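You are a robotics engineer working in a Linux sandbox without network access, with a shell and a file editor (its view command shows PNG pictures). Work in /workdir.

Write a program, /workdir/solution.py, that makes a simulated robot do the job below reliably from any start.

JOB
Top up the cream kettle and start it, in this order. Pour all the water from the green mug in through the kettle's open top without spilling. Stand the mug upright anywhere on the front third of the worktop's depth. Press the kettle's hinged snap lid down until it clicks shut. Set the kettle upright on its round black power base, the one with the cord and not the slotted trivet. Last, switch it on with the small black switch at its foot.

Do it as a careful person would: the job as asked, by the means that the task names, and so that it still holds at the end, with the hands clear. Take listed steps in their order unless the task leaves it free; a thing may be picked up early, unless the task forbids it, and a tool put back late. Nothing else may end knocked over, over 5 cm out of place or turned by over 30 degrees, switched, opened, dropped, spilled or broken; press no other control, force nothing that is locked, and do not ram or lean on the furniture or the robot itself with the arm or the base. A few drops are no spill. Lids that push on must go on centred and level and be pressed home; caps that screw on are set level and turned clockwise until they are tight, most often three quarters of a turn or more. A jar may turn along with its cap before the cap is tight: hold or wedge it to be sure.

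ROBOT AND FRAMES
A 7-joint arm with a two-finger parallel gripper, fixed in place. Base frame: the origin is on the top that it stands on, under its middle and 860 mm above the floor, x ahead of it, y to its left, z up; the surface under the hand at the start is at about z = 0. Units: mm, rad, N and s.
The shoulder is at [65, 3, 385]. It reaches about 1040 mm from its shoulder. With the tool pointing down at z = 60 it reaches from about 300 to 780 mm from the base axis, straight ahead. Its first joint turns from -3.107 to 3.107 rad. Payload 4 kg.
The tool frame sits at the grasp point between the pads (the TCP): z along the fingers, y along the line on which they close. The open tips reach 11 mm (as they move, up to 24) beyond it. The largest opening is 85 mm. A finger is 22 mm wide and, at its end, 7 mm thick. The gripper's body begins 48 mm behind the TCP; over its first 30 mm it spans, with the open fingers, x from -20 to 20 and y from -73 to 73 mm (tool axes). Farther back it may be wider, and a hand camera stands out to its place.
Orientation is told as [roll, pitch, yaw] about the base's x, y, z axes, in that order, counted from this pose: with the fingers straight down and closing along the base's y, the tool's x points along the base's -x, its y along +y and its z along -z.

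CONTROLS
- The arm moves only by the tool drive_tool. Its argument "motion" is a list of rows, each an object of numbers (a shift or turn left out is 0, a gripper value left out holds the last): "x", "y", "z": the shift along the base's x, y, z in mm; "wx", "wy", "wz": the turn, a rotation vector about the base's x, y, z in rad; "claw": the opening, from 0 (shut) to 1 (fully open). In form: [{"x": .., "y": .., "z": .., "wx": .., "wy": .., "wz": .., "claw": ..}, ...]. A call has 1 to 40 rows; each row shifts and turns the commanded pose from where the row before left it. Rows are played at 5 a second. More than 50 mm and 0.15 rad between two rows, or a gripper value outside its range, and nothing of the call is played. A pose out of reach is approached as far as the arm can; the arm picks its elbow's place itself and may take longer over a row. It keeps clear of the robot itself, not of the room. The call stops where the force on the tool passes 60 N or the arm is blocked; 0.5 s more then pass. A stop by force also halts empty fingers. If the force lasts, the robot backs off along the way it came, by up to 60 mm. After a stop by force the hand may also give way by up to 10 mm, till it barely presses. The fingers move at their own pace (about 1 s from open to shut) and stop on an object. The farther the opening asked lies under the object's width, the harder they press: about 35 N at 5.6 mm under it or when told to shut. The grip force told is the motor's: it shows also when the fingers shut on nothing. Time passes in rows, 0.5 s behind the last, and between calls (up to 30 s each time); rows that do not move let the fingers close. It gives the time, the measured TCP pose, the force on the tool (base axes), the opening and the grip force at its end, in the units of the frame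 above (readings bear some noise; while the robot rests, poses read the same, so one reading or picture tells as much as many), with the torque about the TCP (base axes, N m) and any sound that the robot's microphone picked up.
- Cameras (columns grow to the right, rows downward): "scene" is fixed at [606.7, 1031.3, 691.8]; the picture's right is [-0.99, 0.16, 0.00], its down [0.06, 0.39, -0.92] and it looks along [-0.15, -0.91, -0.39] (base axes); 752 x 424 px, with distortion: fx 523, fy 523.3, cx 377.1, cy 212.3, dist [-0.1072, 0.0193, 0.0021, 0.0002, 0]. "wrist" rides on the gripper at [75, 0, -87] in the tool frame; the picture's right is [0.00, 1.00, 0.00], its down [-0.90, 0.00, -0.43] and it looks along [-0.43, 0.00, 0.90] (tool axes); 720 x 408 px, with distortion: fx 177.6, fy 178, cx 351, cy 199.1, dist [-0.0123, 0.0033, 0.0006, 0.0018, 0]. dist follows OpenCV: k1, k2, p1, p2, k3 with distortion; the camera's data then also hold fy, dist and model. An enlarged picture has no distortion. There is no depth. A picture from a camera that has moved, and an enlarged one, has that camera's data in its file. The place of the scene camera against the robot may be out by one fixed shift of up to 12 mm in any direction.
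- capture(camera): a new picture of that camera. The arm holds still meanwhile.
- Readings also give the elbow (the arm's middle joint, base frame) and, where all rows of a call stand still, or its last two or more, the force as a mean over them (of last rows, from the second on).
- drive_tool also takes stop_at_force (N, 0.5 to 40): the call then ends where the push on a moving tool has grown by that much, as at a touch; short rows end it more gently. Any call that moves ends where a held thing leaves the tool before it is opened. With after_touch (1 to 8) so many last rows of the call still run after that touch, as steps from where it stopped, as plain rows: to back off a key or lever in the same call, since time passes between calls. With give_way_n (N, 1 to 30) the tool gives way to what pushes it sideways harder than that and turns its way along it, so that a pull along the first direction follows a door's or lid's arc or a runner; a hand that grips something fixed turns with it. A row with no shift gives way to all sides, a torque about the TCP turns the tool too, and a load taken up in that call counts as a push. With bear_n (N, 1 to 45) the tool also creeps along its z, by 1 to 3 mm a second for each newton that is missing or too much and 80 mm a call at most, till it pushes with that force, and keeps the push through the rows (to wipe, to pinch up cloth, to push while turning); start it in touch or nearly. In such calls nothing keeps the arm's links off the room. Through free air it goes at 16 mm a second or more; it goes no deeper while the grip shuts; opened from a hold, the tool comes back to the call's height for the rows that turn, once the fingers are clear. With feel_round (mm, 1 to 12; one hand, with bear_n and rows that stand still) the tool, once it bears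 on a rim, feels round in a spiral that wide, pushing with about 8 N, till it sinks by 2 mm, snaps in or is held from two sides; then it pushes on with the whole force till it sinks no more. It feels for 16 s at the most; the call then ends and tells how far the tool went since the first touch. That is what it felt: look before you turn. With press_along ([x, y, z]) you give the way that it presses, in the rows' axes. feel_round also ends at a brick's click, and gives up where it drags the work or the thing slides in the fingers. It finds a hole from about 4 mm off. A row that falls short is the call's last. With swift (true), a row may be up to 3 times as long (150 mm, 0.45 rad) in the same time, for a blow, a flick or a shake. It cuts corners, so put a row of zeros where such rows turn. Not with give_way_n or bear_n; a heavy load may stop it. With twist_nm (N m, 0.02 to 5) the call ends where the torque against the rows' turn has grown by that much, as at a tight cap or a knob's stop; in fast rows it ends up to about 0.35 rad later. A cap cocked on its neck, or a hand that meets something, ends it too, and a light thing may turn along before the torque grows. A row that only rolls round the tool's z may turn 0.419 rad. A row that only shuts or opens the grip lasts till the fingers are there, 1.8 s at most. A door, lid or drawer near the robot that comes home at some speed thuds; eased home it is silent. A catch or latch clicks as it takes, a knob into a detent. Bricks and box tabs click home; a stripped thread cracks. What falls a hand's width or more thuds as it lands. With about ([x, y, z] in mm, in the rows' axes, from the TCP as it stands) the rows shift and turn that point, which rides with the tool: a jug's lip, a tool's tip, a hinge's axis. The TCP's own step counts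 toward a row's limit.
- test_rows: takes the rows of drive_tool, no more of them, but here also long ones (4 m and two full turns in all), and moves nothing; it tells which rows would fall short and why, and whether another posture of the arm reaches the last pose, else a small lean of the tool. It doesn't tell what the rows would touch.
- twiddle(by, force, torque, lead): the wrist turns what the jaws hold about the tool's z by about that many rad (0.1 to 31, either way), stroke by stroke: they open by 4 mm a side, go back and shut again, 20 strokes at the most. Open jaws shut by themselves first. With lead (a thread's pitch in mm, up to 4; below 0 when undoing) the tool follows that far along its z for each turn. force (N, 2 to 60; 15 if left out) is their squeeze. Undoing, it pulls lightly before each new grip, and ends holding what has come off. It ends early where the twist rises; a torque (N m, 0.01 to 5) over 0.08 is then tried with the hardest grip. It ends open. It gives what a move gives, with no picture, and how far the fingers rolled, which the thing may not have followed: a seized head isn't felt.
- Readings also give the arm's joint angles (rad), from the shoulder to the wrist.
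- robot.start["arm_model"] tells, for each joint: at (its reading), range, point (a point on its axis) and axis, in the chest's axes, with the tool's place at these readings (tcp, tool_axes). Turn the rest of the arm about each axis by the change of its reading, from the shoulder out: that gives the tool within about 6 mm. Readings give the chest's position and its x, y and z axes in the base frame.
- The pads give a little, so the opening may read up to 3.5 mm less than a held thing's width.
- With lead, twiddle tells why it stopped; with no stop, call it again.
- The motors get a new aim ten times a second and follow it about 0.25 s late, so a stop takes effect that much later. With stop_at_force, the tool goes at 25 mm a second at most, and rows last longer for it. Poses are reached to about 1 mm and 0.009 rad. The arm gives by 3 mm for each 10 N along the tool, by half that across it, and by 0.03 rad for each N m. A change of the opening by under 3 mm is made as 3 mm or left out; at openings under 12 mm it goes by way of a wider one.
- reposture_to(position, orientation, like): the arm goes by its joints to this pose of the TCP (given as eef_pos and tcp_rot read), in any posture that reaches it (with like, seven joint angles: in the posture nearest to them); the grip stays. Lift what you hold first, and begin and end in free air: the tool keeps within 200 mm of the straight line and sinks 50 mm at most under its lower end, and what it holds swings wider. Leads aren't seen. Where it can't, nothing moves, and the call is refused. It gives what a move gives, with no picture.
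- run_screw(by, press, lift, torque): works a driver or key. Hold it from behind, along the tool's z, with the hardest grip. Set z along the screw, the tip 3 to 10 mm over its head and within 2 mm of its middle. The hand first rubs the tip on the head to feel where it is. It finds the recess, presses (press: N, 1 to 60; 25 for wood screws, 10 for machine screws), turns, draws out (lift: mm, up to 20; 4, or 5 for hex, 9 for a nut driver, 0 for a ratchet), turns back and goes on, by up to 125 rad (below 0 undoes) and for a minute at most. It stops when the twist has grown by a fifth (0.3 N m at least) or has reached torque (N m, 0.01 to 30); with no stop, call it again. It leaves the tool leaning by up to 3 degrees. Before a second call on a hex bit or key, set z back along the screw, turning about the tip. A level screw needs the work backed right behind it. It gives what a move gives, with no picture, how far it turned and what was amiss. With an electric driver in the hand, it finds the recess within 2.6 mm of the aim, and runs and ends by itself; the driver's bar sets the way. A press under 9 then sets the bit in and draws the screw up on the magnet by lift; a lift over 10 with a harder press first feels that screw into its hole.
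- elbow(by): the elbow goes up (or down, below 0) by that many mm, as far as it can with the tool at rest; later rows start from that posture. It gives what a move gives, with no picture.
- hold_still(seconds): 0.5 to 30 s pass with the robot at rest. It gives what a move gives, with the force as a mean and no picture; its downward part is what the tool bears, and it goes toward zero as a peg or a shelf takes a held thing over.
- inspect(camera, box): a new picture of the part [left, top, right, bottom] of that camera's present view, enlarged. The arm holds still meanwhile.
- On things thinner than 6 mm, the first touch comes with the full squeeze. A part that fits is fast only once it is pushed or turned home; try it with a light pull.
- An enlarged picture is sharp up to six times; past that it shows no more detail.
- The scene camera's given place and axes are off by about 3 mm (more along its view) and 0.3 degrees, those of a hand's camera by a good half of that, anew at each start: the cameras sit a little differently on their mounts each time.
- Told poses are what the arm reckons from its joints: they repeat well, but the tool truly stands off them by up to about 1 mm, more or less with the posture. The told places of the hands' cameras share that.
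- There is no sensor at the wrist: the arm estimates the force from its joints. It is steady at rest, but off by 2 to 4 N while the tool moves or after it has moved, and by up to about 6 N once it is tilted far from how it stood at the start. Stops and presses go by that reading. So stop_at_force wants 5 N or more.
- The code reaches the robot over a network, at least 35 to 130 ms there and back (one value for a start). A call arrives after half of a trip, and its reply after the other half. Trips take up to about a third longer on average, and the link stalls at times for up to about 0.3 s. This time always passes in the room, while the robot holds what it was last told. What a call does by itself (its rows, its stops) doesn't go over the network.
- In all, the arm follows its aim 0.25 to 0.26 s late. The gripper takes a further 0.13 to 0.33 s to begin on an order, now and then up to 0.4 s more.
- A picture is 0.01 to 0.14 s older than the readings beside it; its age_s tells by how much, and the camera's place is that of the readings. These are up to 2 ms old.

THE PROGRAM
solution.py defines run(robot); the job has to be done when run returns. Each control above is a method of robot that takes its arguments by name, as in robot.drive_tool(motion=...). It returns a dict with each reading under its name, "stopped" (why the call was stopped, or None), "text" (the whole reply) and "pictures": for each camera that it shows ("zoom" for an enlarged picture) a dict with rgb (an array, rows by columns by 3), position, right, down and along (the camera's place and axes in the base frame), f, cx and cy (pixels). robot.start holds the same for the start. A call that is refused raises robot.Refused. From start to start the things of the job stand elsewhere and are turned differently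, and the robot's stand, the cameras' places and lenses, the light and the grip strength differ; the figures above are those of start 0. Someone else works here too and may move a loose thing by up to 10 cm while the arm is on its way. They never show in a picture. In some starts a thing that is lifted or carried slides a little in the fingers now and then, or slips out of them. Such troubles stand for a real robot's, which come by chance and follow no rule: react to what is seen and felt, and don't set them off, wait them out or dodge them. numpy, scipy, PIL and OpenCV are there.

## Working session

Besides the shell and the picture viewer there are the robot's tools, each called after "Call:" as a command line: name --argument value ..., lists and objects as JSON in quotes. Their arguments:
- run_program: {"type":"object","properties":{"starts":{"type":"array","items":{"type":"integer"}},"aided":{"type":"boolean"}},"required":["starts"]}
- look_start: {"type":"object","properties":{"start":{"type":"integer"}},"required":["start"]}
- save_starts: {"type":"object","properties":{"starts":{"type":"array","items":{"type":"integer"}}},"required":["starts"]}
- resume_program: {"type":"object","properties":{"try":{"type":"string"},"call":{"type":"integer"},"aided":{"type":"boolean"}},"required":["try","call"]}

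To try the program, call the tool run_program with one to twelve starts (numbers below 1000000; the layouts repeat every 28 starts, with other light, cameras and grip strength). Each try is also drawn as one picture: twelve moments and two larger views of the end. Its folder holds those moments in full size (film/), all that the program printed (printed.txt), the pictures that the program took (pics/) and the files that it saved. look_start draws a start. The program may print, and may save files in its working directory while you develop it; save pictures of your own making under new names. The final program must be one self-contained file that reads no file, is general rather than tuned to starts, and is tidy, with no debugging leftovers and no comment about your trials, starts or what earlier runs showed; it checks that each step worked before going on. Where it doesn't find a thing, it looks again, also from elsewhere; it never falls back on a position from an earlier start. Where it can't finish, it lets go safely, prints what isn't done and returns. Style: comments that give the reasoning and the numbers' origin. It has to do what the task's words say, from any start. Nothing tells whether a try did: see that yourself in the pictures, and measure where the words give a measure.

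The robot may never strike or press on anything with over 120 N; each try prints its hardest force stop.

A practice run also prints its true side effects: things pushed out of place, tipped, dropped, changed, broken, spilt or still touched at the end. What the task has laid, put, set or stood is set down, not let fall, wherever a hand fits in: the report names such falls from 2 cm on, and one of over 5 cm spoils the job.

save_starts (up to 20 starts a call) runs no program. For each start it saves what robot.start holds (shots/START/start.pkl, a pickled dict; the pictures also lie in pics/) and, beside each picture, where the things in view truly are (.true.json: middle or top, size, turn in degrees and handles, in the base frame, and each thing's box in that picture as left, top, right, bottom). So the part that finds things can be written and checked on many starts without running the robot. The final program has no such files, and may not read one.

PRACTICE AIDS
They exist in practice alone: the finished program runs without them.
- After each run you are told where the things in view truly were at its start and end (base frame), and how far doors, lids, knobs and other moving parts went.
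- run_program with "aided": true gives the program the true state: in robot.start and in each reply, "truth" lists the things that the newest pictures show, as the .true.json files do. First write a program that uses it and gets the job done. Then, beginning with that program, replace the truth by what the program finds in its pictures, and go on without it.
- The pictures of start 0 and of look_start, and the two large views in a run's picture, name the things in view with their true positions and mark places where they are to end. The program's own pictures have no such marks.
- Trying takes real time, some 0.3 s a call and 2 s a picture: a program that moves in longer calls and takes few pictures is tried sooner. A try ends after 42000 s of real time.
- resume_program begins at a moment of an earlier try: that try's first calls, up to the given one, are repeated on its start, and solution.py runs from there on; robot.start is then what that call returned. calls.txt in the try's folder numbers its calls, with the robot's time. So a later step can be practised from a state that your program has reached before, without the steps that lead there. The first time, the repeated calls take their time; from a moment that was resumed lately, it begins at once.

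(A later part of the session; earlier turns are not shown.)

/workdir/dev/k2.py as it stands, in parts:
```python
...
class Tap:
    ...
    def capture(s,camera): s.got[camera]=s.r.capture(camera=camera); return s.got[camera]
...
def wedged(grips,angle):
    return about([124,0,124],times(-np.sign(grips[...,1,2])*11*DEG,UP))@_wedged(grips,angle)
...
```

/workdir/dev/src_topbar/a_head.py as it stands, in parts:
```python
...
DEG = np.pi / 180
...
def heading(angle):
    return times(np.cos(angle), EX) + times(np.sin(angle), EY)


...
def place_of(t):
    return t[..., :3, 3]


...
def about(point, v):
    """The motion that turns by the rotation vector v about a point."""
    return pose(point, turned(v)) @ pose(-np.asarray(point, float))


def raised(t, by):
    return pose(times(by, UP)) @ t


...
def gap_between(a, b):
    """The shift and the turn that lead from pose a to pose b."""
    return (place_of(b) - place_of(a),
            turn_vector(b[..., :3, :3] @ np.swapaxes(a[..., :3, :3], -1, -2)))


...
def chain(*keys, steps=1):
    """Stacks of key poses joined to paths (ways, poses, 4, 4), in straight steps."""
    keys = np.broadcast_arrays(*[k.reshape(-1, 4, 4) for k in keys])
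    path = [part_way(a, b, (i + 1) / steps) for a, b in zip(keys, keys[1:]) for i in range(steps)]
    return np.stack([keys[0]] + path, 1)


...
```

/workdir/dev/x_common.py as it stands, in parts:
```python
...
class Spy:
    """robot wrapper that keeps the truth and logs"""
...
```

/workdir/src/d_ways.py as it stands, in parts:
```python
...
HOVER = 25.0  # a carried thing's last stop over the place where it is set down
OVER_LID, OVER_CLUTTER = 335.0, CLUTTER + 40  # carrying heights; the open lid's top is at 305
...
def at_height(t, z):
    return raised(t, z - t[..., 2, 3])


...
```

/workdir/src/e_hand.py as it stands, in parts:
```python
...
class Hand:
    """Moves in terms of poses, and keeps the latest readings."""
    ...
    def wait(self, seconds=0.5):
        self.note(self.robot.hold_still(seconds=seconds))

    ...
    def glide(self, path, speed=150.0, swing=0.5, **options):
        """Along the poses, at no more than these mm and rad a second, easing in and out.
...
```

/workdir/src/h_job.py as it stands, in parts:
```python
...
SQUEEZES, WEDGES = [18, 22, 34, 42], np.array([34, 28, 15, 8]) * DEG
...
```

```bash
cd /workdir && cat dev/mk.sh dev/clean.sh dev/log.py dev/k1.py dev/k2.py dev/r0.py dev/r8.py; cat runs/026_start546/spy.txt | cut -c1-220 | tail -80
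```

```text
#!/bin/bash
cd /workdir; for f in src/?_*.py dev/x_common.py dev/$1; do cat $f; echo; echo; done > solution.py
#!/bin/bash
cd /workdir; python3 - <<'PY'
import glob,re
s="\n\n\n".join(open(f).read().strip("\n") for f in sorted(glob.glob("src/?_*.py")))+"\n"
s=re.sub(r"\n *self\.(score|match|other) = [^\n=]*\n","\n",s)
s=s.replace("still = self.match = ","still = ")
open("solution.py","w").write(s)
PY
exec(open('/workdir/dev/tru.py').read())
def packed(p):
    p=dict(p); p['rgb']=cv2.imencode('.png',np.ascontiguousarray(p['rgb']))[1]; return p
class Tap:
    def __init__(s,r): s.r=r; s.got={}
    def capture(s,camera): s.got[camera]=s.r.capture(camera=camera); return s.got[camera]
_Eyes=Eyes
class Eyes(_Eyes):
    def __init__(s,robot,hand): s.spy=robot; super().__init__(Tap(robot),hand); s.n=0; s.W=true_world(START); s.T={}
    def say(s,*a): print('   ',*a,file=s.spy.f,flush=True)
    def look(s):
        super().look(); g=s.robot.got; s.T=merged(g['wrist'],g['scene']); s.n+=1; h=s.hand
        s.rec=dict(pics={c:packed(g[c]['pictures'][c]) for c in g},tool=h.tool,q=h.q,width=h.width,T=s.T,calls=[],call=s.spy.n,by=[f.name for f in __import__('traceback').extract_stack()[-5:-1]],state=dict(whites=list(s.whites),mounts=list(s.mounts),shift=s.shift))
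        s.log(); s.say('LOOK',s.n,'call',s.spy.n,'>'.join(s.rec['by'][-3:]))
    def log(s,*c):
        if c: s.rec['calls'].append(c)
        pickle.dump(s.rec,open(f'look{s.n:02d}.pkl','wb'))
    def told(s,kind,name,w,p,t0,*x):
        g=getattr(w,name); t=truth_pose(s.T,name,g if kind=='in_hand' else None); m=s.match
        s.log(kind if kind!='watch' else 'find',name,g,w.lid,p,{k:v for k,v in w.__dict__.items() if k!='tall'},t)
        f=lambda a,b:'-' if a is None or b is None else '%s %s'%(gap_between(a,b)[0].round().astype(int),(gap_between(a,b)[1]/DEG).round().astype(int))
        if kind!='watch' or p is not g or m.quality<.1 and m.lengths.sum()>100 or t is not None and np.linalg.norm(place_of(t)-place_of(p))>8:
            s.say(kind,name,'at',None if p is None else place_of(p).round().astype(int),'chg',f(g,p),'ERR',f(t,p),'q %.2f'%m.quality,None if m.lengths is None else m.lengths.round().astype(int),'%.1fs'%(time.process_time()-t0),*x)
    def room(s,g):
        r=super().room(g); s.log('room',g,r); s.say('room',None if r is None else np.r_[place_of(inverse(s.W.room)@r)[:2],wrapped(yaw_of(r)-yaw_of(s.W.room))/DEG].round(1)); return r
    def find(s,name,w):
        t=time.process_time(); p,lid=super().find(name,w); s.told('find',name,w,p,t,'lid %.0f'%(lid/DEG)); return p,lid
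    def watch(s,name,w):
        t=time.process_time(); p=super().watch(name,w); s.told('watch',name,w,p,t); return p
    def in_hand(s,name,w):
        t=time.process_time(); p=super().in_hand(name,w); s.told('in_hand',name,w,p,t,'tilt',None if p is None else round(tilt_of(p)/DEG)); return p
_plan=best_way
def best_way(arm,world,ways,*a,**k):
    t=time.process_time(); p=_plan(arm,world,ways,*a,**k); print('    plan',sys._getframe(1).f_code.co_name,sys._getframe(2).f_code.co_name,p and '%.2f'%p.cost,'%.1fs'%(time.process_time()-t),file=SPY.f); return p
_Trouble=Trouble
class Trouble(_Trouble):
    def __init__(s,m): super().__init__(m); print('    TROUBLE',m,file=SPY.f,flush=True)
_run=run
def run(robot):
    global SPY
    SPY=Spy(robot); t=time.time()
    try: _run(SPY)
    finally: print('calls',SPY.n,'real %.0f cpu %.0f'%(time.time()-t,time.process_time())); SPY.f.close()
exec(open('/workdir/dev/tru.py').read())
def packed(p):
    p=dict(p); p['rgb']=cv2.imencode('.png',np.ascontiguousarray(p['rgb']))[1]; return p
class Tap:
    def __init__(s,r): s.r=r; s.got={}
    def capture(s,camera): s.got[camera]=s.r.capture(camera=camera); return s.got[camera]
_Eyes=Eyes
class Eyes(_Eyes):
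    def __init__(s,robot,hand): s.spy=robot; super().__init__(Tap(robot),hand); s.n=0; s.W=true_world(START); s.T={}
    def say(s,*a): print('   ',*a,file=s.spy.f,flush=True)
    def look(s):
        super().look(); g=s.robot.got; s.T=merged(g['wrist'],g['scene']); s.n+=1; h=s.hand
        s.rec=dict(pics={c:packed(g[c]['pictures'][c]) for c in g},tool=h.tool,q=h.q,width=h.width,T=s.T,calls=[],call=s.spy.n,by=[f.name for f in __import__('traceback').extract_stack()[-5:-1]],state=dict(whites=list(s.whites),mounts=list(s.mounts),shift=s.shift))
        s.log(); s.say('LOOK',s.n,'call',s.spy.n,'>'.join(s.rec['by'][-3:]))
    def log(s,*c):
        if c: s.rec['calls'].append(c)
        pickle.dump(s.rec,open(f'look{s.n:02d}.pkl','wb'))
    def told(s,kind,name,w,p,t0,*x):
        g=getattr(w,name); t=truth_pose(s.T,name,g if kind=='in_hand' else None); m=s.match
        s.log(kind if kind!='watch' else 'find',name,g,w.lid,p,{k:v for k,v in w.__dict__.items() if k!='tall'},t)
        f=lambda a,b:'-' if a is None or b is None else '%s %s'%(gap_between(a,b)[0].round().astype(int),(gap_between(a,b)[1]/DEG).round().astype(int))
        if kind!='watch' or p is not g or m.quality<.1 and m.lengths.sum()>100 or t is not None and np.linalg.norm(place_of(t)-place_of(p))>8:
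            s.say(kind,name,'at',None if p is None else place_of(p).round().astype(int),'chg',f(g,p),'ERR',f(t,p),'q %.2f'%m.quality,None if m.lengths is None else m.lengths.round().astype(int),'%.1fs'%(time.process_time()-t0),*x)
    def room(s,g):
        r=super().room(g); s.log('room',g,r); s.say('room',None if r is None else np.r_[place_of(inverse(s.W.room)@r)[:2],wrapped(yaw_of(r)-yaw_of(s.W.room))/DEG].round(1)); return r
    def find(s,name,w):
        t=time.process_time(); p,lid=super().find(name,w); s.told('find',name,w,p,t,'lid %.0f'%(lid/DEG)); return p,lid
    def watch(s,name,w):
        t=time.process_time(); p=super().watch(name,w); s.told('watch',name,w,p,t); return p
    def in_hand(s,name,w):
        t=time.process_time(); p=super().in_hand(name,w); s.told('in_hand',name,w,p,t,'tilt',None if p is None else round(tilt_of(p)/DEG)); return p
_plan=best_way
def best_way(arm,world,ways,*a,**k):
    t=time.process_time(); p=_plan(arm,world,ways,*a,**k); print('    plan',sys._getframe(1).f_code.co_name,sys._getframe(2).f_code.co_name,p and '%.2f'%p.cost,'%.1fs'%(time.process_time()-t),file=SPY.f); return p
_Trouble=Trouble
class Trouble(_Trouble):
    def __init__(s,m): super().__init__(m); print('    TROUBLE',m,file=SPY.f,flush=True)
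_run=run
def run(robot):
    global SPY
    SPY=Spy(robot); t=time.time()
    try: _run(SPY)
    finally: print('calls',SPY.n,'real %.0f cpu %.0f'%(time.time()-t,time.process_time())); SPY.f.close()
STR={546:28,550:38,555:19,513:20,522:19,530:22,551:40,552:22,519:22,515:39,517:38,535:35}
def _pour(s): s.strength=STR.get(START,28)
Job.pour=_pour; Job.stand_mug=Job.shut_lid=lambda s:None
_wi=World.__init__
def _winit(s): _wi(s); s.lid=0
World.__init__=_winit
exec(open('/workdir/dev/tru.py').read())
def packed(p):
    p=dict(p); p['rgb']=cv2.imencode('.png',np.ascontiguousarray(p['rgb']))[1]; return p
class Tap:
    def __init__(s,r): s.r=r; s.got={}
    def capture(s,camera): s.got[camera]=s.r.capture(camera=camera); return s.got[camera]
_Eyes=Eyes
class Eyes(_Eyes):
    def __init__(s,robot,hand): s.spy=robot; super().__init__(Tap(robot),hand); s.n=0; s.W=true_world(START); s.T={}
    def say(s,*a): print('   ',*a,file=s.spy.f,flush=True)
    def look(s):
        super().look(); g=s.robot.got; s.T=merged(g['wrist'],g['scene']); s.n+=1; h=s.hand
        s.rec=dict(pics={c:packed(g[c]['pictures'][c]) for c in g},tool=h.tool,q=h.q,width=h.width,T=s.T,calls=[],call=s.spy.n,by=[f.name for f in __import__('traceback').extract_stack()[-5:-1]],state=dict(whites=list(s.whites),mounts=list(s.mounts),shift=s.shift))
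        s.log(); s.say('LOOK',s.n,'call',s.spy.n,'>'.join(s.rec['by'][-3:]))
    def log(s,*c):
        if c: s.rec['calls'].append(c)
        pickle.dump(s.rec,open(f'look{s.n:02d}.pkl','wb'))
    def told(s,kind,name,w,p,t0,*x):
        g=getattr(w,name); t=truth_pose(s.T,name,g if kind=='in_hand' else None); m=s.match
        s.log(kind if kind!='watch' else 'find',name,g,w.lid,p,{k:v for k,v in w.__dict__.items() if k!='tall'},t)
        f=lambda a,b:'-' if a is None or b is None else '%s %s'%(gap_between(a,b)[0].round().astype(int),(gap_between(a,b)[1]/DEG).round().astype(int))
        if kind!='watch' or p is not g or m.quality<.1 and m.lengths.sum()>100 or t is not None and np.linalg.norm(place_of(t)-place_of(p))>8:
            s.say(kind,name,'at',None if p is None else place_of(p).round().astype(int),'chg',f(g,p),'ERR',f(t,p),'q %.2f'%m.quality,None if m.lengths is None else m.lengths.round().astype(int),'%.1fs'%(time.process_time()-t0),*x)
    def room(s,g):
        r=super().room(g); s.log('room',g,r); s.say('room',None if r is None else np.r_[place_of(inverse(s.W.room)@r)[:2],wrapped(yaw_of(r)-yaw_of(s.W.room))/DEG].round(1)); return r
    def find(s,name,w):
        t=time.process_time(); p,lid=super().find(name,w); s.told('find',name,w,p,t,'lid %.0f'%(lid/DEG)); return p,lid
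    def watch(s,name,w):
        t=time.process_time(); p=super().watch(name,w); s.told('watch',name,w,p,t); return p
    def in_hand(s,name,w):
        t=time.process_time(); p=super().in_hand(name,w); s.told('in_hand',name,w,p,t,'tilt',None if p is None else round(tilt_of(p)/DEG)); return p
_plan=best_way
def best_way(arm,world,ways,*a,**k):
    t=time.process_time(); p=_plan(arm,world,ways,*a,**k); print('    plan',sys._getframe(1).f_code.co_name,sys._getframe(2).f_code.co_name,p and '%.2f'%p.cost,'%.1fs'%(time.process_time()-t),file=SPY.f); return p
_Trouble=Trouble
class Trouble(_Trouble):
    def __init__(s,m): super().__init__(m); print('    TROUBLE',m,file=SPY.f,flush=True)
_run=run
def run(robot):
    global SPY
    SPY=Spy(robot); t=time.time()
    try: _run(SPY)
    except SystemExit: pass
    finally: print('calls',SPY.n,'real %.0f cpu %.0f'%(time.time()-t,time.process_time())); SPY.f.close()
STR={546:28,550:38,555:19,513:20,522:19,530:22,551:40,552:22,519:22,515:39,517:38,535:35}
def _pour(s): s.strength=STR.get(START,28)
Job.pour=_pour; Job.stand_mug=Job.shut_lid=lambda s:None
_wi=World.__init__
def _winit(s): _wi(s); s.lid=0
World.__init__=_winit
_wedged=wedged
def wedged(grips,angle):
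    return about([124,0,124],times(-np.sign(grips[...,1,2])*11*DEG,UP))@_wedged(grips,angle)
def _fh(s):
    if s.held: raise SystemExit
Job.free_hand=_fh
Job.switch_on=lambda s:None
_room=Eyes.room
def _r(s,g):
    r=_room(s,g); return s.W.room if r is None else r
Eyes.room=_r
exec(open('/workdir/dev/vis1.py').read())
def LK(run,s,n): return load_look(f'/workdir/runs/{run:03d}_start{s}/look{n:02d}.pkl')
def world_of(L,s,k=0):
    c=[c for c in L['calls'] if c[0] in('find','in_hand')][k]; w=true_world(s); w.__dict__.update(c[5]); w.tall=w.tall if w.base is not None else None; return w,c
def nlooks(run,s): return len(glob.glob(f'/workdir/runs/{run:03d}_start{s}/look*.pkl'))
exec(open('/workdir/dev/r0.py').read())
import re
def hold_angles(tool,k):
    h=inverse(k)@tool; z=h[:3,2]; s=np.sign(z[1])
    bias=90-s*np.arctan2(z[1],z[0])/DEG; dip=-np.arcsin(z[2])/DEG
    up=k[2,:3]  # world up in the kettle frame
    return 'tcp %s toward-hand %3.0f dip %3.0f  pitch(body down) %3.0f side %3.0f'%(place_of(h).round().astype(int),bias,dip,np.arcsin(up[0])/DEG,s*np.arcsin(up[1])/DEG)
for d in sorted(glob.glob('/workdir/runs/02[0134]_start*')):
    run,s=map(int,re.findall(r'(\d+)_start(\d+)',d)[0]); o=[]
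    for n in range(1,nlooks(run,s)+1):
        L=LK(run,s,n)
        for c in L['calls']:
            if c[0]=='in_hand' and c[1]=='kettle' and c[4] is not None and 'seat_kettle' in L['by']: o.append('w%.0f '%L['width']+hold_angles(L['tool'],c[6] if c[6] is not None else c[4]))
    print(s,o[0].replace('toward-hand','th').replace('pitch(body down)','p'),'||',o[-1].replace('toward-hand','th').replace('pitch(body down)','p'))
    LOOK 1 call 2 run>run>survey
    room None
    plan plan view 0.90 0.1s
    LOOK 2 call 6 run>run>survey
    room [-3. -3.  0.]
    LOOK 3 call 8 run>survey>look
    find mug at [357 -27   0] chg - ERR [-1 -1  0] [ 0  0 -1] q 0.30 [699 329] 2.8s lid 0
    find kettle at [752 -17   0] chg - ERR [ 0 -2  0] [0 0 0] q 0.46 [1146 1359] 3.9s lid 0
    plan plan view 1.03 0.1s
    LOOK 4 call 12 seat_kettle>find_base>look
    find base at [ 717 -501    0] chg - ERR [ 0 -5  0] [0 0 0] q 0.51 [190 148] 0.6s lid 0
    plan plan view 1.27 0.0s
    LOOK 5 call 18 seat_kettle>find_base>look
    find base at [ 721 -499    0] chg [4 2 0] [0 0 0] ERR [ 4 -3  0] [0 0 0] q 0.46 [280 147] 0.1s lid 0
    plan make_ready seat_kettle 1.97 0.3s
    plan make_ready seat_kettle 0.09 0.2s
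    plan make_ready seat_kettle 0.41 0.2s
  21 come_to drive 152.1 [662  -8 274] F [0 0 0] w 46.0 0   
    LOOK 6 call 23 shift>come_to>look
    find kettle at [753 -16   0] chg [1 2 0] [0 0 0] ERR [ 2 -1  0] [0 0 0] q 0.45 [ 680 1363] 0.1s lid 0
  24 grasp drive 153.8 [663  -6 274] F [-1 -1  1] w 46.0 0   
  25 grasp drive 158.2 [656  -6 183] F [1 0 2] w 46.0 0   
  26 shift drive 159.6 [656  -6 184] F [1 0 2] w 23.6 29   
  27 shift drive 162.8 [560 -45 190] F [ 2  0 -9] w 23.6 29   [(kettle, [[620, -33, 102], -168, 2])]
  28 shift drive 164.4 [559 -44 186] F [-1 -1 -3] w 23.6 28   [(kettle, [[621, -31, 99], -168, 1])]
  29 shift drive 166.3 [559 -44 186] F [0 0 1] w 46.4 0   [(kettle, [[621, -31, 98], -168, 0])]
  30 let_go drive 170.5 [567 -42 274] F [ 0  1 -1] w 46.4 0   
    LOOK 7 call 32 make_ready>shift>look
    find kettle at [654 -24   0] chg [-1  1  0] [0 0 0] ERR [2 1 0] [0 0 0] q 0.41 [ 714 1236] 0.1s lid 0
    plan make_ready seat_kettle 0.52 0.3s
    LOOK 8 call 39 seat_kettle>come_to>look
    find kettle at [653 -26   0] chg [-1 -2  0] [0 0 1] ERR [ 1 -1  0] [0 0 0] q 0.35 [2290 1185] 0.1s lid 0
  40 grasp drive 184.0 [514  25 154] F [-3  3  0] w 46.4 0   
  41 grasp drive 188.2 [532 -58 122] F [-6  3  1] w 46.4 0   
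  42 seat_kett drive 189.9 [532 -58 122] F [-3  2  1] w 24.4 27   [(kettle, [[620, -31, 98], -167, 0])]
  43 seat_kett drive 193.1 [531 -58 137] F [ -4   2 -15] w 35.2 24   [(kettle, [[622, -35, 107], -172, 2])]
  44 seat_kett drive 196.7 [531 -56 273] F [ -4   2 -16] w 35.2 24   [(kettle, [[624, -33, 249], -172, 4])]
    LOOK 9 call 46 seat_kettle>check_hold>look
    in_hand kettle at [661 -32 154] chg [ 5 -7  0] [-1 -2 -4] ERR [ 0 -1  1] [0 0 1] q 0.24 [2928 1179] 2.8s tilt 4
    plan plan seat_kettle 0.46 0.1s
  47 seat_kett drive 206.5 [ 602 -540  274] F [ -4   3 -14] w 34.8 23   [(kettle, [[692, -512, 244], -172, 1])]
    LOOK 10 call 49 seat_kettle>check_hold>look
    in_hand kettle at [ 720 -511  145] chg [ -2 -12  -4] [-1  2 -7] ERR [-2 -3 -1] [-1  1  0] q 0.19 [2988  749] 3.0s tilt 1
    plan plan seat_kettle 0.42 0.1s
  50 seat_kett drive 212.5 [ 599 -524  279] F [ -4   2 -15] w 35.2 23   [(kettle, [[690, -500, 251], -174, 1])]
  51 seat_kett drive 216.1 [ 598 -523  193] F [ -4   1 -15] w 35.2 23   [(kettle, [[690, -500, 165], -175, 1])]
    LOOK 11 call 53 seat_kettle>check_hold>look
    in_hand kettle at [ 724 -498   69] chg [5 1 3] [ 0 -2  1] ERR [ 2 -2  2] [ 0 -1  0] q 0.20 [2922  718] 2.9s tilt 2
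  54 carry drive 221.0 [ 598 -524  170] F [ -5   3 -14] w 35.2 23   [(kettle, [[689, -501, 140], -175, 1])]
  55 set_down drive 222.8 [ 599 -524  159] F [ -5   3 -14] w 35.2 22   [(kettle, [[689, -501, 129], -175, 1])]
  56 seat_kett drive 226.7 [ 599 -524  143] F [ -4   1 -11] w 34.8 23 stopped in row 16: the force on the tool changed by as much   [(kettle, [[690, -501, 114], -175, 0])]
  57 seat_kett drive 227.9 [ 600 -525  142] F [-5  2 -7] w 48.8 0   [(kettle, [[690, -502, 114], -174, 0]), (base, [[717, -496, 17], -180])]
  58 seat_kett drive 230.9 [ 599 -515  138] F [-4  2  1] w 49.2 0   
  59 seat_kett drive 232.3 [ 599 -515  138] F [-4  2  1] w 46.4 0   
  60 let_go drive 236.5 [ 592 -432  170] F [-5  2  1] w 46.4 0   
    LOOK 12 call 62 run>seat_kettle>look
    find kettle at [ 721 -499   17] chg [-3  0  0] [0 0 2] ERR [0 0 1] [0 0 1] q 0.36 [2325  741] 0.1s lid 0
```

```bash
cd /workdir && export OMP_NUM_THREADS=1 OPENBLAS_NUM_THREADS=1 && cat dev/x_common.py dev/vis1.py | head -120; sed -i "s#02\[0134\]_start#'+(sys.argv[1] if len(sys.argv)>1 else '02[01346]')+'_start#" dev/r8.py && python3 dev/r8.py
```

```text
# ======== dev only
import os,re,sys,pickle,time,json
sys.path.insert(0,'/workdir/dev'); import truth as TR
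np.set_printoptions(precision=2,suppress=True,linewidth=170)
START=int(re.search(r'start(\d+)',os.getcwd()).group(1))
def true_pose(t,off):
    y=t['yaw']*DEG; p=np.array(t['centre'])-off*heading(y); p[2]=0; return upright(p,y)
def true_world(s):
    T=TR.things(s); c,U,V=TR.roomT(s); w=World()
    w.room=upright(c+8*U+9*V,np.arctan2(U[1],U[0])); w.mug=true_pose(T['mug'],19); w.kettle=true_pose(T['kettle'],31.33)
    b=np.array(T['kettle base']['top']); b[2]=0; w.base=upright(b,0)
    def tall(p):
        P=carried(inverse(w.room),p)*[1,1,0]
        d=np.minimum(to_line(P,np.array([[-330,-462,0],[-258,-453,0.]]))-47,to_line(P,np.array([[-330,-348,0],[-278,-358,0.]]))-47)
        d=np.minimum(d,np.minimum(to_line(P,np.array([[-410,-482,0],[-330,-462,0.]])),to_line(P,np.array([[-430,-320,0],[-330,-348,0.]])))-30)
        d=np.minimum(d,to_line(P,np.array([[-500,-450,0],[-505,-335,0.]]))-40)
        return np.minimum(d,300-np.abs(p-place_of(w.base))[...,:2].max(-1))
    w.tall=tall
    return w
def hp(t):
    z=t[:3,2]; return round(np.arctan2(z[1],z[0])/DEG),round(-np.arcsin(z[2])/DEG)
class Spy:
    """robot wrapper that keeps the truth and logs"""
    def __init__(s,r,verbose=True):
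        s.r=r; s.start=dict(r.start); s.Refused=r.Refused; s.T={}; s.n=0; s.v=verbose; s.last={}; s.f=open('spy.txt','w')
        if 'arm_model' not in s.start:
            st=pickle.load(open(f'/workdir/shots/{START%28}/start.pkl','rb')); s.start['arm_model']=st['arm_model']
        s.upd(r.start)
    def upd(s,r):
        ch=[]
        for t in r.get('truth',[]):
            if t['name']=='mug' and t['centre'][2]==628: continue
            if t['name'] not in ('mug','kettle','kettle lid','kettle switch','kettle base') or t['name']=='kettle base' and 'top' not in t: continue
            v=[t.get(k) for k in ('centre','top','yaw','tilt','now') if k in t]
            if t['name'] in('kettle lid','kettle switch'): v=round(t['now'])
            if s.last.get(t['name'],v)!=v: ch.append((t['name'].replace('kettle ',''),v))
            s.last[t['name']]=v; s.T[t['name']]=t
        return ch
    def __getattr__(s,name):
        f=getattr(s.r,name)
        def g(**k):
            r=f(**k); s.n+=1; ch=s.upd(r)
            if s.v and ('eef_pos' in r and (name!='reposture_to' or r['stopped']) or ch):
                print(' ',s.n,sys._getframe(3).f_code.co_name[:9],name[:5],*([r['time_s'],np.round(r['eef_pos']).astype(int),'F',np.round(r['wrist_force']).astype(int),'w',r['grip_width'],round(r['finger_force']),(r['stopped'] or '')[:60],r.get('heard','')] if 'eef_pos' in r else []),str(ch).replace('.0,',',').replace('.0]',']').replace("'",'') if ch else '',flush=True,file=s.f)
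            return r
        return g
exec(open('/workdir/dev/vis0.py').read())
class FakeHand:
    def __init__(s,arm,L): s.arm=arm; s.tool=L['tool']; s.q=L['q']; s.width=L['width']
def true_white(p,W):
    P=Picture(p,128); pts=carried(W.room,choices(np.arange(-640,-30,20),np.arange(-230,-20,20),[0]).T); px=P.project(pts)[None]
    c=P.read(P.rgb,px,0)[0][0]; c=c[c.sum(1)>0]; c=c[np.argsort(c.sum(1))[len(c)//2:]]; return np.median(c,0)
def runs(pat):
    for d in sorted(glob.glob(pat)):
        s=int(d.split('start')[1]); arm=Arm(start(s%28)); W=true_world(s); fs=sorted(glob.glob(d+'/look*.pkl'))
        if not fs: continue
        L=load_look(fs[0]); white={c:true_white(L['pics'][c],W) for c in('wrist','scene')}
        yield s,arm,W,white,fs
def pics(L,arm,white):
    P=[Picture(L['pics'][c],white[c]) for c in('wrist','scene')]; B=robot_balls(FakeHand(arm,L))
    for p in P: p.hide(B)
    return P
def show(P,mesh=None,k=2,crop=True,maps=False):
    im=(np.clip(P.maps[...,[2,0,1]]*[.5,1,1],0,1)*255).astype(np.uint8) if maps else (255*(P.rgb[:,:,::-1]/255.)**.7).astype(np.uint8)
    im=cv2.resize(im,None,fx=k,fy=k,interpolation=cv2.INTER_CUBIC); m=cv2.resize(np.uint8(P.cover<FAR),None,fx=k,fy=k,interpolation=cv2.INTER_NEAREST); im[(m>cv2.erode(m,None))]=(255,200,0)
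    if mesh is not None:
        o=P.outline(mesh)
        if len(o.points)>3: fr=P.read_at(P.rgb,o.points[None])[1][0]; o=Outline(o.points[fr],o.across[fr],o.colours[fr],o.length)
        if len(o.points)<3: return im
        px=(P.project(o.points)+.5)*k-.5
        for p,c in zip(px,o.colours): cv2.circle(im,tuple(np.rint(p).astype(int)),1,[(0,255,0),(0,255,255),(255,0,255),(255,255,255)][c],-1)
        if crop: a=np.maximum(px.min(0)-30,0).astype(int); b=(px.max(0)+30).astype(int); im=im[a[1]:b[1],a[0]:b[0]]
    return im
mug_mesh=lambda:MUG_MESH
base_mesh=lambda:BASE_MESH
class FakeRobot:
    def capture(s,camera): return {'pictures':{camera:s.pics[camera]}}
def eyes_on(E,L,arm):
    E.hand=FakeHand(arm,L); E.robot.pics=L['pics']; E.look()
def start_look(s):
    st=start(s); return dict(pics=st['pictures'],tool=pose(st['eef_pos'],Rotation.from_euler('xyz',st['tcp_rot']).as_matrix()@FINGERS_DOWN),q=np.array(st['joint angles']),width=st['grip_width'])
def room_err(W,r):
    if r is None: return None
    return np.r_[place_of(inverse(W.room)@r)[:2],wrapped(yaw_of(r)-yaw_of(W.room))/DEG].round(1)
28 w36 tcp [124  12 126] th   2 dip  26  p   7 side   5 || w36 tcp [123  12 126] th  -1 dip  28  p   0 side  -1
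508 w35 tcp [123  11 125] th  -1 dip  31  p  -3 side   1 || w37 tcp [122  10 126] th  -4 dip  29  p   0 side  -1
510 w32 tcp [122   8 127] th  -3 dip  10  p   4 side  -1 || w33 tcp [122   7 129] th  -3 dip  10  p   0 side  -2
511 w37 tcp [122   9 129] th  -3 dip  20  p   4 side  -1 || w38 tcp [121  11 131] th  -6 dip  21  p   0 side  -0
513 w44 tcp [120   7 131] th  -9 dip  17  p   1 side  -4 || w44 tcp [121   7 132] th  -5 dip  13  p   0 side  -2
515 w32 tcp [126  12 124] th   6 dip  30  p   6 side   9 || w32 tcp [125  14 125] th   3 dip  28  p   0 side  -1
516 w37 tcp [120  11 130] th -13 dip  26  p   8 side  -3 || w37 tcp [121  11 130] th -10 dip  24  p   0 side  -1
517 w32 tcp [124   9 124] th   2 dip  36  p   4 side   6 || w33 tcp [125  15 126] th   1 dip  27  p  -3 side   0
519 w34 tcp [121   6 135] th  -7 dip  26  p  -8 side  -5 || w37 tcp [121   4 137] th  -4 dip  16  p   1 side  -3
520 w37 tcp [122   8 125] th  -5 dip  29  p   0 side  -1 || w38 tcp [122   7 127] th  -9 dip  29  p  -0 side  -0
521 w35 tcp [122   7 128] th  -3 dip  20  p   5 side  -1 || w36 tcp [122   7 128] th  -4 dip  20  p   1 side  -1
522 w38 tcp [124   9 128] th  -1 dip  20  p  -8 side  -1 || w44 tcp [122   9 134] th  -3 dip   8  p   0 side  -1
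530 w38 tcp [122  12 127] th  -7 dip  25  p  -5 side  -6 || w38 tcp [120   7 129] th  -9 dip  27  p   0 side  -1
551 w32 tcp [124   9 124] th  -1 dip  23  p   5 side   2 || w35 tcp [124  12 126] th   2 dip  27  p   5 side   4
535 w35 tcp [125  13 124] th   4 dip  27  p   5 side   6 || w34 tcp [126  16 125] th   2 dip  25  p   0 side  -1
538 w36 tcp [121   8 130] th  -4 dip  10  p  -0 side  -2 || w36 tcp [122   8 130] th  -3 dip   9  p   0 side  -1
546 w37 tcp [104   3 149] th -77 dip -20  p  36 side -23 || w37 tcp [104   3 149] th -77 dip -20  p  36 side -23
550 w37 tcp [125  13 126] th   7 dip  21  p  12 side   8 || w36 tcp [124  11 126] th  -1 dip  29  p   5 side   5
552 w40 tcp [120   8 130] th  -7 dip  19  p  -1 side  -2 || w41 tcp [120   8 130] th  -8 dip  17  p  -0 side  -2
554 w40 tcp [121   8 131] th  -8 dip  17  p   4 side  -3 || w41 tcp [123   7 131] th  -4 dip  14  p   0 side  -2
555 w37 tcp [123  12 128] th  -2 dip  20  p  -6 side  -1 || w37 tcp [123  12 128] th  -4 dip  21  p   2 side  -1
556 w38 tcp [121   9 128] th  -2 dip  21  p   1 side   0 || w38 tcp [121   9 128] th  -4 dip  22  p   1 side  -1
557 w37 tcp [121   6 129] th  -7 dip  17  p   2 side  -4 || w39 tcp [121   6 130] th  -4 dip  14  p  -0 side  -2
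558 w37 tcp [123   7 125] th  -4 dip  30  p  -1 side   0 || w37 tcp [121   8 127] th  -9 dip  29  p   2 side  -2
559 w29 tcp [123   8 125] th  -2 dip  21  p   1 side  -0 || w30 tcp [123   7 125] th  -3 dip  22  p   1 side  -1
579 w30 tcp [122   6 126] th  -2 dip  20  p   3 side  -1 || w31 tcp [122   6 125] th  -3 dip  20  p   1 side  -1
546 w35 tcp [125  12 127] th   7 dip  23  p  -3 side   2 || w35 tcp [124  15 127] th   1 dip  23  p  -1 side  -0
```

```bash
cd /workdir && sed -n '/LOOK.*find_base/,$p' runs/024_start546/spy.txt | cut -c1-200 | head -70
```

```text
    LOOK 15 call 67 seat_kettle>find_base>look
    find base at [ 717 -500    0] chg - ERR [ 0 -4  0] [0 0 0] q 0.53 [189 148] 0.5s lid 0
    plan plan view 1.30 0.0s
    LOOK 16 call 73 seat_kettle>find_base>look
    find base at [ 721 -499    0] chg [5 2 0] [0 0 0] ERR [ 4 -3  0] [0 0 0] q 0.46 [282 148] 0.1s lid 0
    plan make_ready seat_kettle 0.96 0.2s
  79 come_to drive 141.3 [637  75 154] F [-3  3  1] w 46.0 0   
    LOOK 17 call 81 seat_kettle>come_to>look
    find kettle at [752 -16   0] chg [-2  0  0] [0 0 0] ERR [ 0 -1  0] [0 0 0] q 0.38 [2285  852] 0.1s lid 0
  82 grasp drive 142.9 [634  75 155] F [-3  2  0] w 46.0 0   
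  83 grasp drive 147.2 [627  -9 122] F [-5  4  2] w 46.0 0   
  84 seat_kett drive 148.6 [627 -10 122] F [-3  2  3] w 24.0 28   [(kettle, [[718, -11, 98], 175, 0])]
  85 seat_kett drive 151.6 [626  -9 137] F [ -4   2 -14] w 36.8 27   [(kettle, [[715, -12, 103], 173, 3])]
  86 seat_kett drive 154.4 [628  -8 272] F [ -3   2 -15] w 37.2 25   [(kettle, [[700, -32, 220], 146, 19])]
  87 look captu [(kettle, [[690, -34, 214], 133, 30])]
  88 look captu [(kettle, [[663, -33, 195], 106, 45])]
    LOOK 18 call 88 seat_kettle>check_hold>look
    in_hand kettle at [723 -17 122] chg [-20  -2 -19] [ 16   3 -30] ERR [ 22 -20  15] [-27  -3  46] q 0.25 [2496  739] 2.2s tilt 19
    plan plan seat_kettle None 0.0s
    TROUBLE there is no clear way to reach the base
  89 look captu [(kettle, [[614, -20, 178], 58, 48])]
    LOOK 19 call 90 run>free_hand>look
    in_hand kettle at None chg - ERR - q -0.15 [680 905] 2.1s tilt None
    TROUBLE the kettle is not seen in the hand
    plan plan put_down 1.71 0.1s
  91 put_down drive 161.4 [615  37 240] F [ -4   3 -14] w 22.3 29   [(kettle, [[604, 5, 150], 65, 39])]
    TROUBLE a move fell short
  92 look captu [(kettle, [[604, 5, 149], 65, 39])]
    LOOK 20 call 93 run>free_hand>look
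    in_hand kettle at None chg - ERR - q -0.11 [1398 1166] 2.4s tilt None
    TROUBLE the kettle is not seen in the hand
    plan plan put_down 3.51 0.5s
  94 put_down drive 167.1 [663  16 319] F [ -5   4 -15] w 22.3 29   [(kettle, [[622, -5, 235], 51, 38])]
    TROUBLE a move fell short
  95 look captu [(kettle, [[622, -6, 235], 51, 38])]
  96 look captu [(kettle, [[622, -7, 235], 51, 38])]
    LOOK 21 call 96 run>free_hand>look
    in_hand kettle at None chg - ERR - q -0.10 [1835  912] 2.5s tilt None
    TROUBLE the kettle is not seen in the hand
    plan plan put_down 3.24 0.5s
  97 put_down drive 171.6 [666   8 323] F [ -2   3 -16] w 22.8 28   [(kettle, [[659, -7, 227], 77, 50])]
  98 put_down drive 175.8 [540 -34 165] F [-6  5 -3] w 22.8 19   [(kettle, [[555, -80, 126], 110, 18])]
    LOOK 22 call 100 free_hand>put_down>look
    in_hand kettle at None chg - ERR - q -0.12 [2052 1198] 2.2s tilt None
    TROUBLE the kettle is not seen in the hand
  101 set_down drive 179.8 [540 -33 161] F [-5  4 -5] w 22.3 19 stopped in row 5: the force on the tool changed by as much a  [(kettle, [[556, -80, 124], 110, 17])]
    TROUBLE a move was stopped: stopped in row 5: the force on the tool changed by as much as was asked; the commanded pose now lies on the row's line, as far along as the tool got
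    LOOK 23 call 103 run>free_hand>look
    in_hand kettle at None chg - ERR - q -0.08 [2408 1187] 2.1s tilt None
    TROUBLE the kettle is not seen in the hand
    plan plan put_down 0.39 0.1s
  104 put_down drive 183.6 [542 -33 161] F [-5  5 -5] w 22.3 20   [(kettle, [[557, -80, 124], 110, 17])]
  105 put_down drive 184.8 [542 -33 161] F [-5  4 -5] w 22.3 19   
    LOOK 24 call 107 free_hand>put_down>look
    in_hand kettle at None chg - ERR - q -0.10 [2130 1238] 2.5s tilt None
    TROUBLE the kettle is not seen in the hand
  108 set_down drive 189.0 [541 -30 159] F [-4  2 -7] w 22.1 20 stopped in row 4: the force on the tool changed by as much a  [(kettle, [[557, -79, 123], 110, 16])]
    TROUBLE a move was stopped: stopped in row 4: the force on the tool changed by as much as was asked; the commanded pose now lies on the row's line, as far along as the tool got
    LOOK 25 call 110 run>free_hand>look
    in_hand kettle at None chg - ERR - q -0.12 [1492 1124] 2.3s tilt None
    TROUBLE the kettle is not seen in the hand
    plan plan put_down 0.40 0.1s
  111 put_down drive 192.8 [541 -32 161] F [-4  2 -7] w 22.1 19   [(kettle, [[557, -79, 124], 110, 17])]
  112 put_down drive 194.0 [541 -32 161] F [-4  3 -7] w 22.1 20   [(kettle, [[557, -79, 124], 110, 16])]
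    LOOK 26 call 114 free_hand>put_down>look
    in_hand kettle at None chg - ERR - q -0.09 [2175 1205] 2.3s tilt None
    TROUBLE the kettle is not seen in the hand
  115 set_down drive 198.1 [542 -30 159] F [-4  3 -5] w 22.1 20 stopped in row 4: the force on the tool changed by as much a  [(kettle, [[557, -79, 122], 109, 15])]
    TROUBLE a move was stopped: stopped in row 4: the force on the tool changed by as much as was asked; the commanded pose now lies on the row's line, as far along as the tool got
    LOOK 27 call 117 run>free_hand>look
```

```bash
cd /workdir && cat > dev/x4.py <<'EOF'
def run(robot):
    S=Spy(robot); h=Hand(S)
    def rep(t):
        k=S.T.get('kettle'); print(t,'w',h.width,'sq',round(h.squeeze),k and [k['centre'],k['yaw'],k['tilt']])
    S.capture(camera='scene'); rep('start')
    for i in range(3):
        h.wait(1.5); rep('wait')
    h.glide(raised(h.tool,135),80); rep('lift')
    for i in range(4):
        h.wait(1.5); rep('wait')
EOF
dev/mk.sh x4.py; sed -n 80,90p runs/024_start546/calls.txt | cut -c1-200
```

```text
80 141.4 s capture
81 141.5 s capture
82 142.9 s drive_tool
83 147.2 s drive_tool
84 148.6 s drive_tool
85 151.6 s drive_tool
86 154.4 s drive_tool
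87 154.5 s capture
88 154.6 s capture
89 157.0 s capture
90 157.2 s capture
```

Call:
resume_program --try "024_start546" --call 85 --aided true

```text
start 546: the program ran to its end; ended at 170 s after 9 calls; force stops 0; side effects: kettle is still touched; picture: runs/027_start546/film.png
truly, at the start (base frame, mm): mug middle [358.0, 16.0, 48.0], turned 100.0 degrees; kettle middle [720.0, -12.0, 98.0], turned 174.0 degrees; kettle lid middle [698.0, -10.0, 256.0], turned to 81.9 degrees (shut 0.0, open 82.0); kettle base top [717.0, -496.0, 17.0], turned 180.0 degrees; kettle switch middle [706.0, 86.0, 22.0], turned to -0.0 degrees (shut 0.0, open 14.0); tumbler middle [400.0, -560.0, 626.0], turned 180.0 degrees; mug middle [260.0, -560.0, 628.0], turned 155.0 degrees
truly, at the end (base frame, mm): mug middle [356.0, -7.0, 48.0], turned 94.0 degrees; kettle middle [715.0, -11.0, 234.0], turned 173.0 degrees; kettle lid middle [751.0, -16.0, 332.0], turned to -0.0 degrees (shut 0.0, open 82.0); kettle base top [717.0, -496.0, 17.0], turned 180.0 degrees; kettle switch middle [696.0, 89.0, 162.0], turned to -0.0 degrees (shut 0.0, open 14.0); aubergine middle [499.0, -235.0, 63.0], turned 172.0 degrees; aubergine middle [519.0, -350.0, 62.0], turned -168.0 degrees; top wide drawer middle [612.0, -96.0, -128.0], slid to 0.0 (shut 0.0, open 380.0); wooden board middle [470.0, -290.0, 11.0], turned -177.0 degrees; garlic bulb middle [340.0, -240.0, 48.0], turned 180.0 degrees
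truly, parts that move: kettle lid turns from 0 (shut) to 82 (open) degrees: 81.9 at the start, -0 to 81.9 on the way, -0 at the end; kettle switch turns from 0 (shut) to 14 (open) degrees: -0 at the start, -0 to -0 on the way, -0 at the end; top wide drawer slides from 0 (shut) to 380 (open) mm: 0 at the start, 0 to 0 on the way, 0 at the end
start w 36.8 sq 27 [[716.0, -12.0, 103.0], 173.0, 3]
wait w 36.8 sq 27 [[716.0, -12.0, 103.0], 173.0, 3]
wait w 36.8 sq 27 [[716.0, -12.0, 103.0], 173.0, 3]
wait w 36.8 sq 27 [[716.0, -12.0, 103.0], 173.0, 3]
lift w 38.9 sq 27 [[716.0, -11.0, 235.0], 173.0, 5]
wait w 38.9 sq 27 [[715.0, -11.0, 234.0], 173.0, 5]
wait w 38.9 sq 27 [[715.0, -11.0, 234.0], 173.0, 5]
wait w 38.9 sq 27 [[715.0, -11.0, 234.0], 173.0, 5]
wait w 38.9 sq 27 [[715.0, -11.0, 234.0], 173.0, 5]
```

```bash
cd /workdir && cat > dev/x4.py <<'EOF'
def run(robot):
    S=Spy(robot); h=Hand(S)
    def rep(t):
        k=S.T.get('kettle'); print(t,'w',h.width,'sq',round(h.squeeze),k and [k['centre'],k['yaw'],k['tilt']])
    h.glide(raised(h.tool,135),80); rep('lift')
    for i in range(4):
        h.wait(1.0); rep('wait')
EOF
dev/mk.sh x4.py; ls runs/024_start546 | head -50 | tr '\n' ' '
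```

```text
calls.txt film film.png look01.pkl look02.pkl look03.pkl look04.pkl look05.pkl look06.pkl look07.pkl look08.pkl look09.pkl look10.pkl look11.pkl look12.pkl look13.pkl look14.pkl look15.pkl look16.pkl look17.pkl look18.pkl look19.pkl look20.pkl look21.pkl look22.pkl look23.pkl look24.pkl look25.pkl look26.pkl look27.pkl look28.pkl pics printed.txt solution.py spy.txt 
```

Call:
resume_program --try "024_start546" --call 85 --aided true

```text
start 546: the program ran to its end; ended at 162 s after 5 calls; force stops 0; side effects: kettle is still touched; picture: runs/028_start546/film.png
truly, at the start (base frame, mm): mug middle [358.0, 16.0, 48.0], turned 100.0 degrees; kettle middle [720.0, -12.0, 98.0], turned 174.0 degrees; kettle lid middle [698.0, -10.0, 256.0], turned to 81.9 degrees (shut 0.0, open 82.0); kettle base top [717.0, -496.0, 17.0], turned 180.0 degrees; kettle switch middle [706.0, 86.0, 22.0], turned to -0.0 degrees (shut 0.0, open 14.0); tumbler middle [400.0, -560.0, 626.0], turned 180.0 degrees; mug middle [260.0, -560.0, 628.0], turned 155.0 degrees
truly, at the end (base frame, mm): mug middle [356.0, -7.0, 48.0], turned 94.0 degrees; kettle middle [715.0, -11.0, 235.0], turned 173.0 degrees; kettle lid middle [751.0, -17.0, 333.0], turned to -0.0 degrees (shut 0.0, open 82.0); kettle base top [717.0, -496.0, 17.0], turned 180.0 degrees; kettle switch middle [698.0, 89.0, 162.0], turned to -0.0 degrees (shut 0.0, open 14.0); aubergine middle [499.0, -235.0, 63.0], turned 172.0 degrees; aubergine middle [519.0, -350.0, 62.0], turned -168.0 degrees; top wide drawer middle [612.0, -96.0, -128.0], slid to 0.0 (shut 0.0, open 380.0); wooden board middle [470.0, -290.0, 11.0], turned -177.0 degrees; garlic bulb middle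 [340.0, -240.0, 48.0], turned 180.0 degrees
truly, parts that move: kettle lid turns from 0 (shut) to 82 (open) degrees: 81.9 at the start, -0 to 81.9 on the way, -0 at the end; kettle switch turns from 0 (shut) to 14 (open) degrees: -0 at the start, -0 to -0 on the way, -0 at the end; top wide drawer slides from 0 (shut) to 380 (open) mm: 0 at the start, 0 to 0 on the way, 0 at the end
lift w 38.9 sq 27 [[715.0, -11.0, 234.0], 173.0, 5]
wait w 38.9 sq 27 [[715.0, -11.0, 235.0], 173.0, 5]
wait w 38.9 sq 27 [[715.0, -11.0, 235.0], 173.0, 5]
wait w 38.9 sq 27 [[715.0, -11.0, 235.0], 173.0, 5]
wait w 38.9 sq 27 [[715.0, -11.0, 235.0], 173.0, 5]
```

```bash
cd /workdir && export OMP_NUM_THREADS=1 OPENBLAS_NUM_THREADS=1 && cat > dev/x4.py <<'EOF'
def run(robot):
    S=Spy(robot); h=Hand(S)
    def rep(t):
        k=S.T.get('kettle'); print(t,'w',h.width,'sq',round(h.squeeze),k and [k['centre'],k['yaw'],k['tilt']], place_of(h.tool).round(), (gap_between(h.tool,T18)[1]/DEG).round(1),h.q.round(2))
    T18=pickle.load(open('/workdir/runs/024_start546/look18.pkl','rb'))['tool']
    rep('start')
    K=pickle.load(open('/workdir/runs/024_start546/look17.pkl','rb'))['calls'][0][4]
    holds=wedged(WRENCH_GRIPS,np.interp(28,SQUEEZES,WEDGES))
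    i=np.argmin([np.linalg.norm(gap_between(K@g,h.tool)[1]) for g in holds]); print(i,(gap_between(h.tool,K@holds[i])[1]/DEG).round(1))
    path=chain(raised(K,HOVER),at_height(K,OVER_CLUTTER),steps=2)[0]@holds[i]
    h.glide(path,80); rep('lift')
    for i in range(3):
        h.wait(1.0); rep('wait')
EOF
dev/mk.sh x4.py
```

```text
(no output)
```

Call:
resume_program --try "024_start546" --call 85 --aided true

```text
start 546: the program ran to its end; ended at 160 s after 4 calls; force stops 0; side effects: kettle is still touched; picture: runs/029_start546/film.png
truly, at the start (base frame, mm): mug middle [358.0, 16.0, 48.0], turned 100.0 degrees; kettle middle [720.0, -12.0, 98.0], turned 174.0 degrees; kettle lid middle [698.0, -10.0, 256.0], turned to 81.9 degrees (shut 0.0, open 82.0); kettle base top [717.0, -496.0, 17.0], turned 180.0 degrees; kettle switch middle [706.0, 86.0, 22.0], turned to -0.0 degrees (shut 0.0, open 14.0); tumbler middle [400.0, -560.0, 626.0], turned 180.0 degrees; mug middle [260.0, -560.0, 628.0], turned 155.0 degrees
truly, at the end (base frame, mm): mug middle [356.0, -7.0, 48.0], turned 94.0 degrees; kettle middle [543.0, -14.0, 106.0], turned 130.0 degrees; worktop top [64.0, -32.0, 0.0], turned 180.0 degrees; kettle lid middle [565.0, -42.0, 204.0], turned to -0.0 degrees (shut 0.0, open 82.0); kettle base top [717.0, -496.0, 17.0], turned 180.0 degrees; kettle switch middle [598.0, 70.0, 32.0], turned to 0.0 degrees (shut 0.0, open 14.0); aubergine middle [499.0, -235.0, 63.0], turned 172.0 degrees; top wide drawer middle [612.0, -96.0, -128.0], slid to 0.0 (shut 0.0, open 380.0); garlic bulb middle [340.0, -240.0, 48.0], turned 180.0 degrees; wooden board middle [470.0, -290.0, 11.0], turned -177.0 degrees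; aubergine middle [519.0, -350.0, 62.0], turned -168.0 degrees; onion middle [345.0, -350.0, 61.0], turned 180.0 degrees
truly, parts that move: kettle lid turns from 0 (shut) to 82 (open) degrees: 81.9 at the start, -0 to 81.9 on the way, -0 at the end; kettle switch turns from 0 (shut) to 14 (open) degrees: -0 at the start, -0 to -0 on the way, 0 at the end; top wide drawer slides from 0 (shut) to 380 (open) mm: 0 at the start, 0 to 0 on the way, 0 at the end
start w 36.8 sq 27 [[715.0, -12.0, 103.0], 173.0, 3] [626.  -9. 137.] [ 0.5 -0.6 -0.6] [ 0.78  1.58  1.06  0.88 -0.03  1.48 -2.31]
4 [ -1.   -1.2 -80.7]
lift w 38.4 sq 27 [[543.0, -14.0, 105.0], 130.0, 4] [480.  48. 143.] [-0.5  0.8 41.5] [ 0.57  1.49  0.66  0.76 -0.06  2.04 -2.84]
wait w 38.4 sq 27 [[543.0, -14.0, 106.0], 130.0, 4] [480.  48. 143.] [-0.5  0.7 41.5] [ 0.57  1.49  0.66  0.75 -0.06  2.04 -2.84]
wait w 38.4 sq 27 [[543.0, -14.0, 106.0], 130.0, 4] [480.  48. 143.] [-0.5  0.7 41.5] [ 0.57  1.49  0.66  0.75 -0.06  2.04 -2.84]
wait w 38.4 sq 27 [[543.0, -14.0, 106.0], 130.0, 4] [480.  48. 143.] [-0.5  0.7 41.5] [ 0.57  1.49  0.66  0.75 -0.06  2.04 -2.84]
```

```bash
cd /workdir && sed -i "s#K=pickle.load(open('/workdir/runs/024_start546/look17.pkl','rb'))\['calls'\]\[0\]\[4\]#K=[c for c in pickle.load(open('/workdir/runs/024_start546/look17.pkl','rb'))['calls'] if c[1]=='kettle'][0][4]#" dev/x4.py && dev/mk.sh x4.py
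```

```text
(no output)
```

Call:
resume_program --try "024_start546" --call 85 --aided true

```text
start 546: the program ran to its end; ended at 160 s after 4 calls; force stops 0; side effects: kettle is still touched; picture: runs/030_start546/film.png
truly, at the start (base frame, mm): mug middle [358.0, 16.0, 48.0], turned 100.0 degrees; kettle middle [720.0, -12.0, 98.0], turned 174.0 degrees; kettle lid middle [698.0, -10.0, 256.0], turned to 81.9 degrees (shut 0.0, open 82.0); kettle base top [717.0, -496.0, 17.0], turned 180.0 degrees; kettle switch middle [706.0, 86.0, 22.0], turned to -0.0 degrees (shut 0.0, open 14.0); tumbler middle [400.0, -560.0, 626.0], turned 180.0 degrees; mug middle [260.0, -560.0, 628.0], turned 155.0 degrees
truly, at the end (base frame, mm): mug middle [356.0, -7.0, 48.0], turned 94.0 degrees; kettle middle [717.0, -13.0, 237.0], turned 170.0 degrees; kettle lid middle [749.0, -21.0, 336.0], turned to -0.0 degrees (shut 0.0, open 82.0); kettle base top [717.0, -496.0, 17.0], turned 180.0 degrees; kettle switch middle [706.0, 88.0, 164.0], turned to 0.0 degrees (shut 0.0, open 14.0); aubergine middle [499.0, -235.0, 63.0], turned 172.0 degrees; aubergine middle [519.0, -350.0, 62.0], turned -168.0 degrees; top wide drawer middle [612.0, -96.0, -128.0], slid to 0.0 (shut 0.0, open 380.0); wooden board middle [470.0, -290.0, 11.0], turned -177.0 degrees; garlic bulb middle [340.0, -240.0, 48.0], turned 180.0 degrees
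truly, parts that move: kettle lid turns from 0 (shut) to 82 (open) degrees: 81.9 at the start, -0 to 81.9 on the way, -0 at the end; kettle switch turns from 0 (shut) to 14 (open) degrees: -0 at the start, -0 to -0 on the way, 0 at the end; top wide drawer slides from 0 (shut) to 380 (open) mm: 0 at the start, 0 to 0 on the way, 0 at the end
start w 36.8 sq 27 [[715.0, -12.0, 103.0], 173.0, 3] [626.  -9. 137.] [ 0.5 -0.6 -0.6] [ 0.78  1.58  1.06  0.88 -0.03  1.48 -2.31]
4 [-0.  -1.4 -0.4]
lift w 37.9 sq 27 [[716.0, -13.0, 237.0], 170.0, 3] [628.  -9. 273.] [0.4 1.4 0.1] [ 0.81  1.37  1.13  0.97  0.06  1.52 -2.19]
wait w 37.9 sq 27 [[717.0, -13.0, 237.0], 170.0, 3] [628.  -9. 273.] [0.4 1.4 0.1] [ 0.81  1.37  1.13  0.97  0.06  1.52 -2.18]
wait w 37.9 sq 27 [[717.0, -13.0, 237.0], 170.0, 3] [628.  -9. 273.] [0.4 1.4 0.1] [ 0.81  1.37  1.13  0.97  0.06  1.52 -2.18]
wait w 37.9 sq 27 [[717.0, -13.0, 237.0], 170.0, 3] [628.  -9. 273.] [0.4 1.4 0.1] [ 0.81  1.37  1.13  0.97  0.06  1.52 -2.18]
```

```bash
cd /workdir && cat > dev/x4.py <<'EOF'
def run(robot):
    S=Spy(robot); h=Hand(S)
    def rep(t):
        k=S.T.get('kettle'); print(t,'w',h.width,'sq',round(h.squeeze),k and [k['centre'],k['yaw'],k['tilt']], place_of(h.tool).round())
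    h.glide(raised(h.tool,75),80); rep('lift')
    T=h.tool; ax=heading(174*DEG)
    for a in (4,8,12,16,20,24,28):
        h.glide(about(place_of(T),-a*DEG*ax)@T,50,.15); rep(a)
        if abs(S.T['kettle']['yaw']-173)>25: break
EOF
dev/mk.sh x4.py
```

```text
(no output)
```

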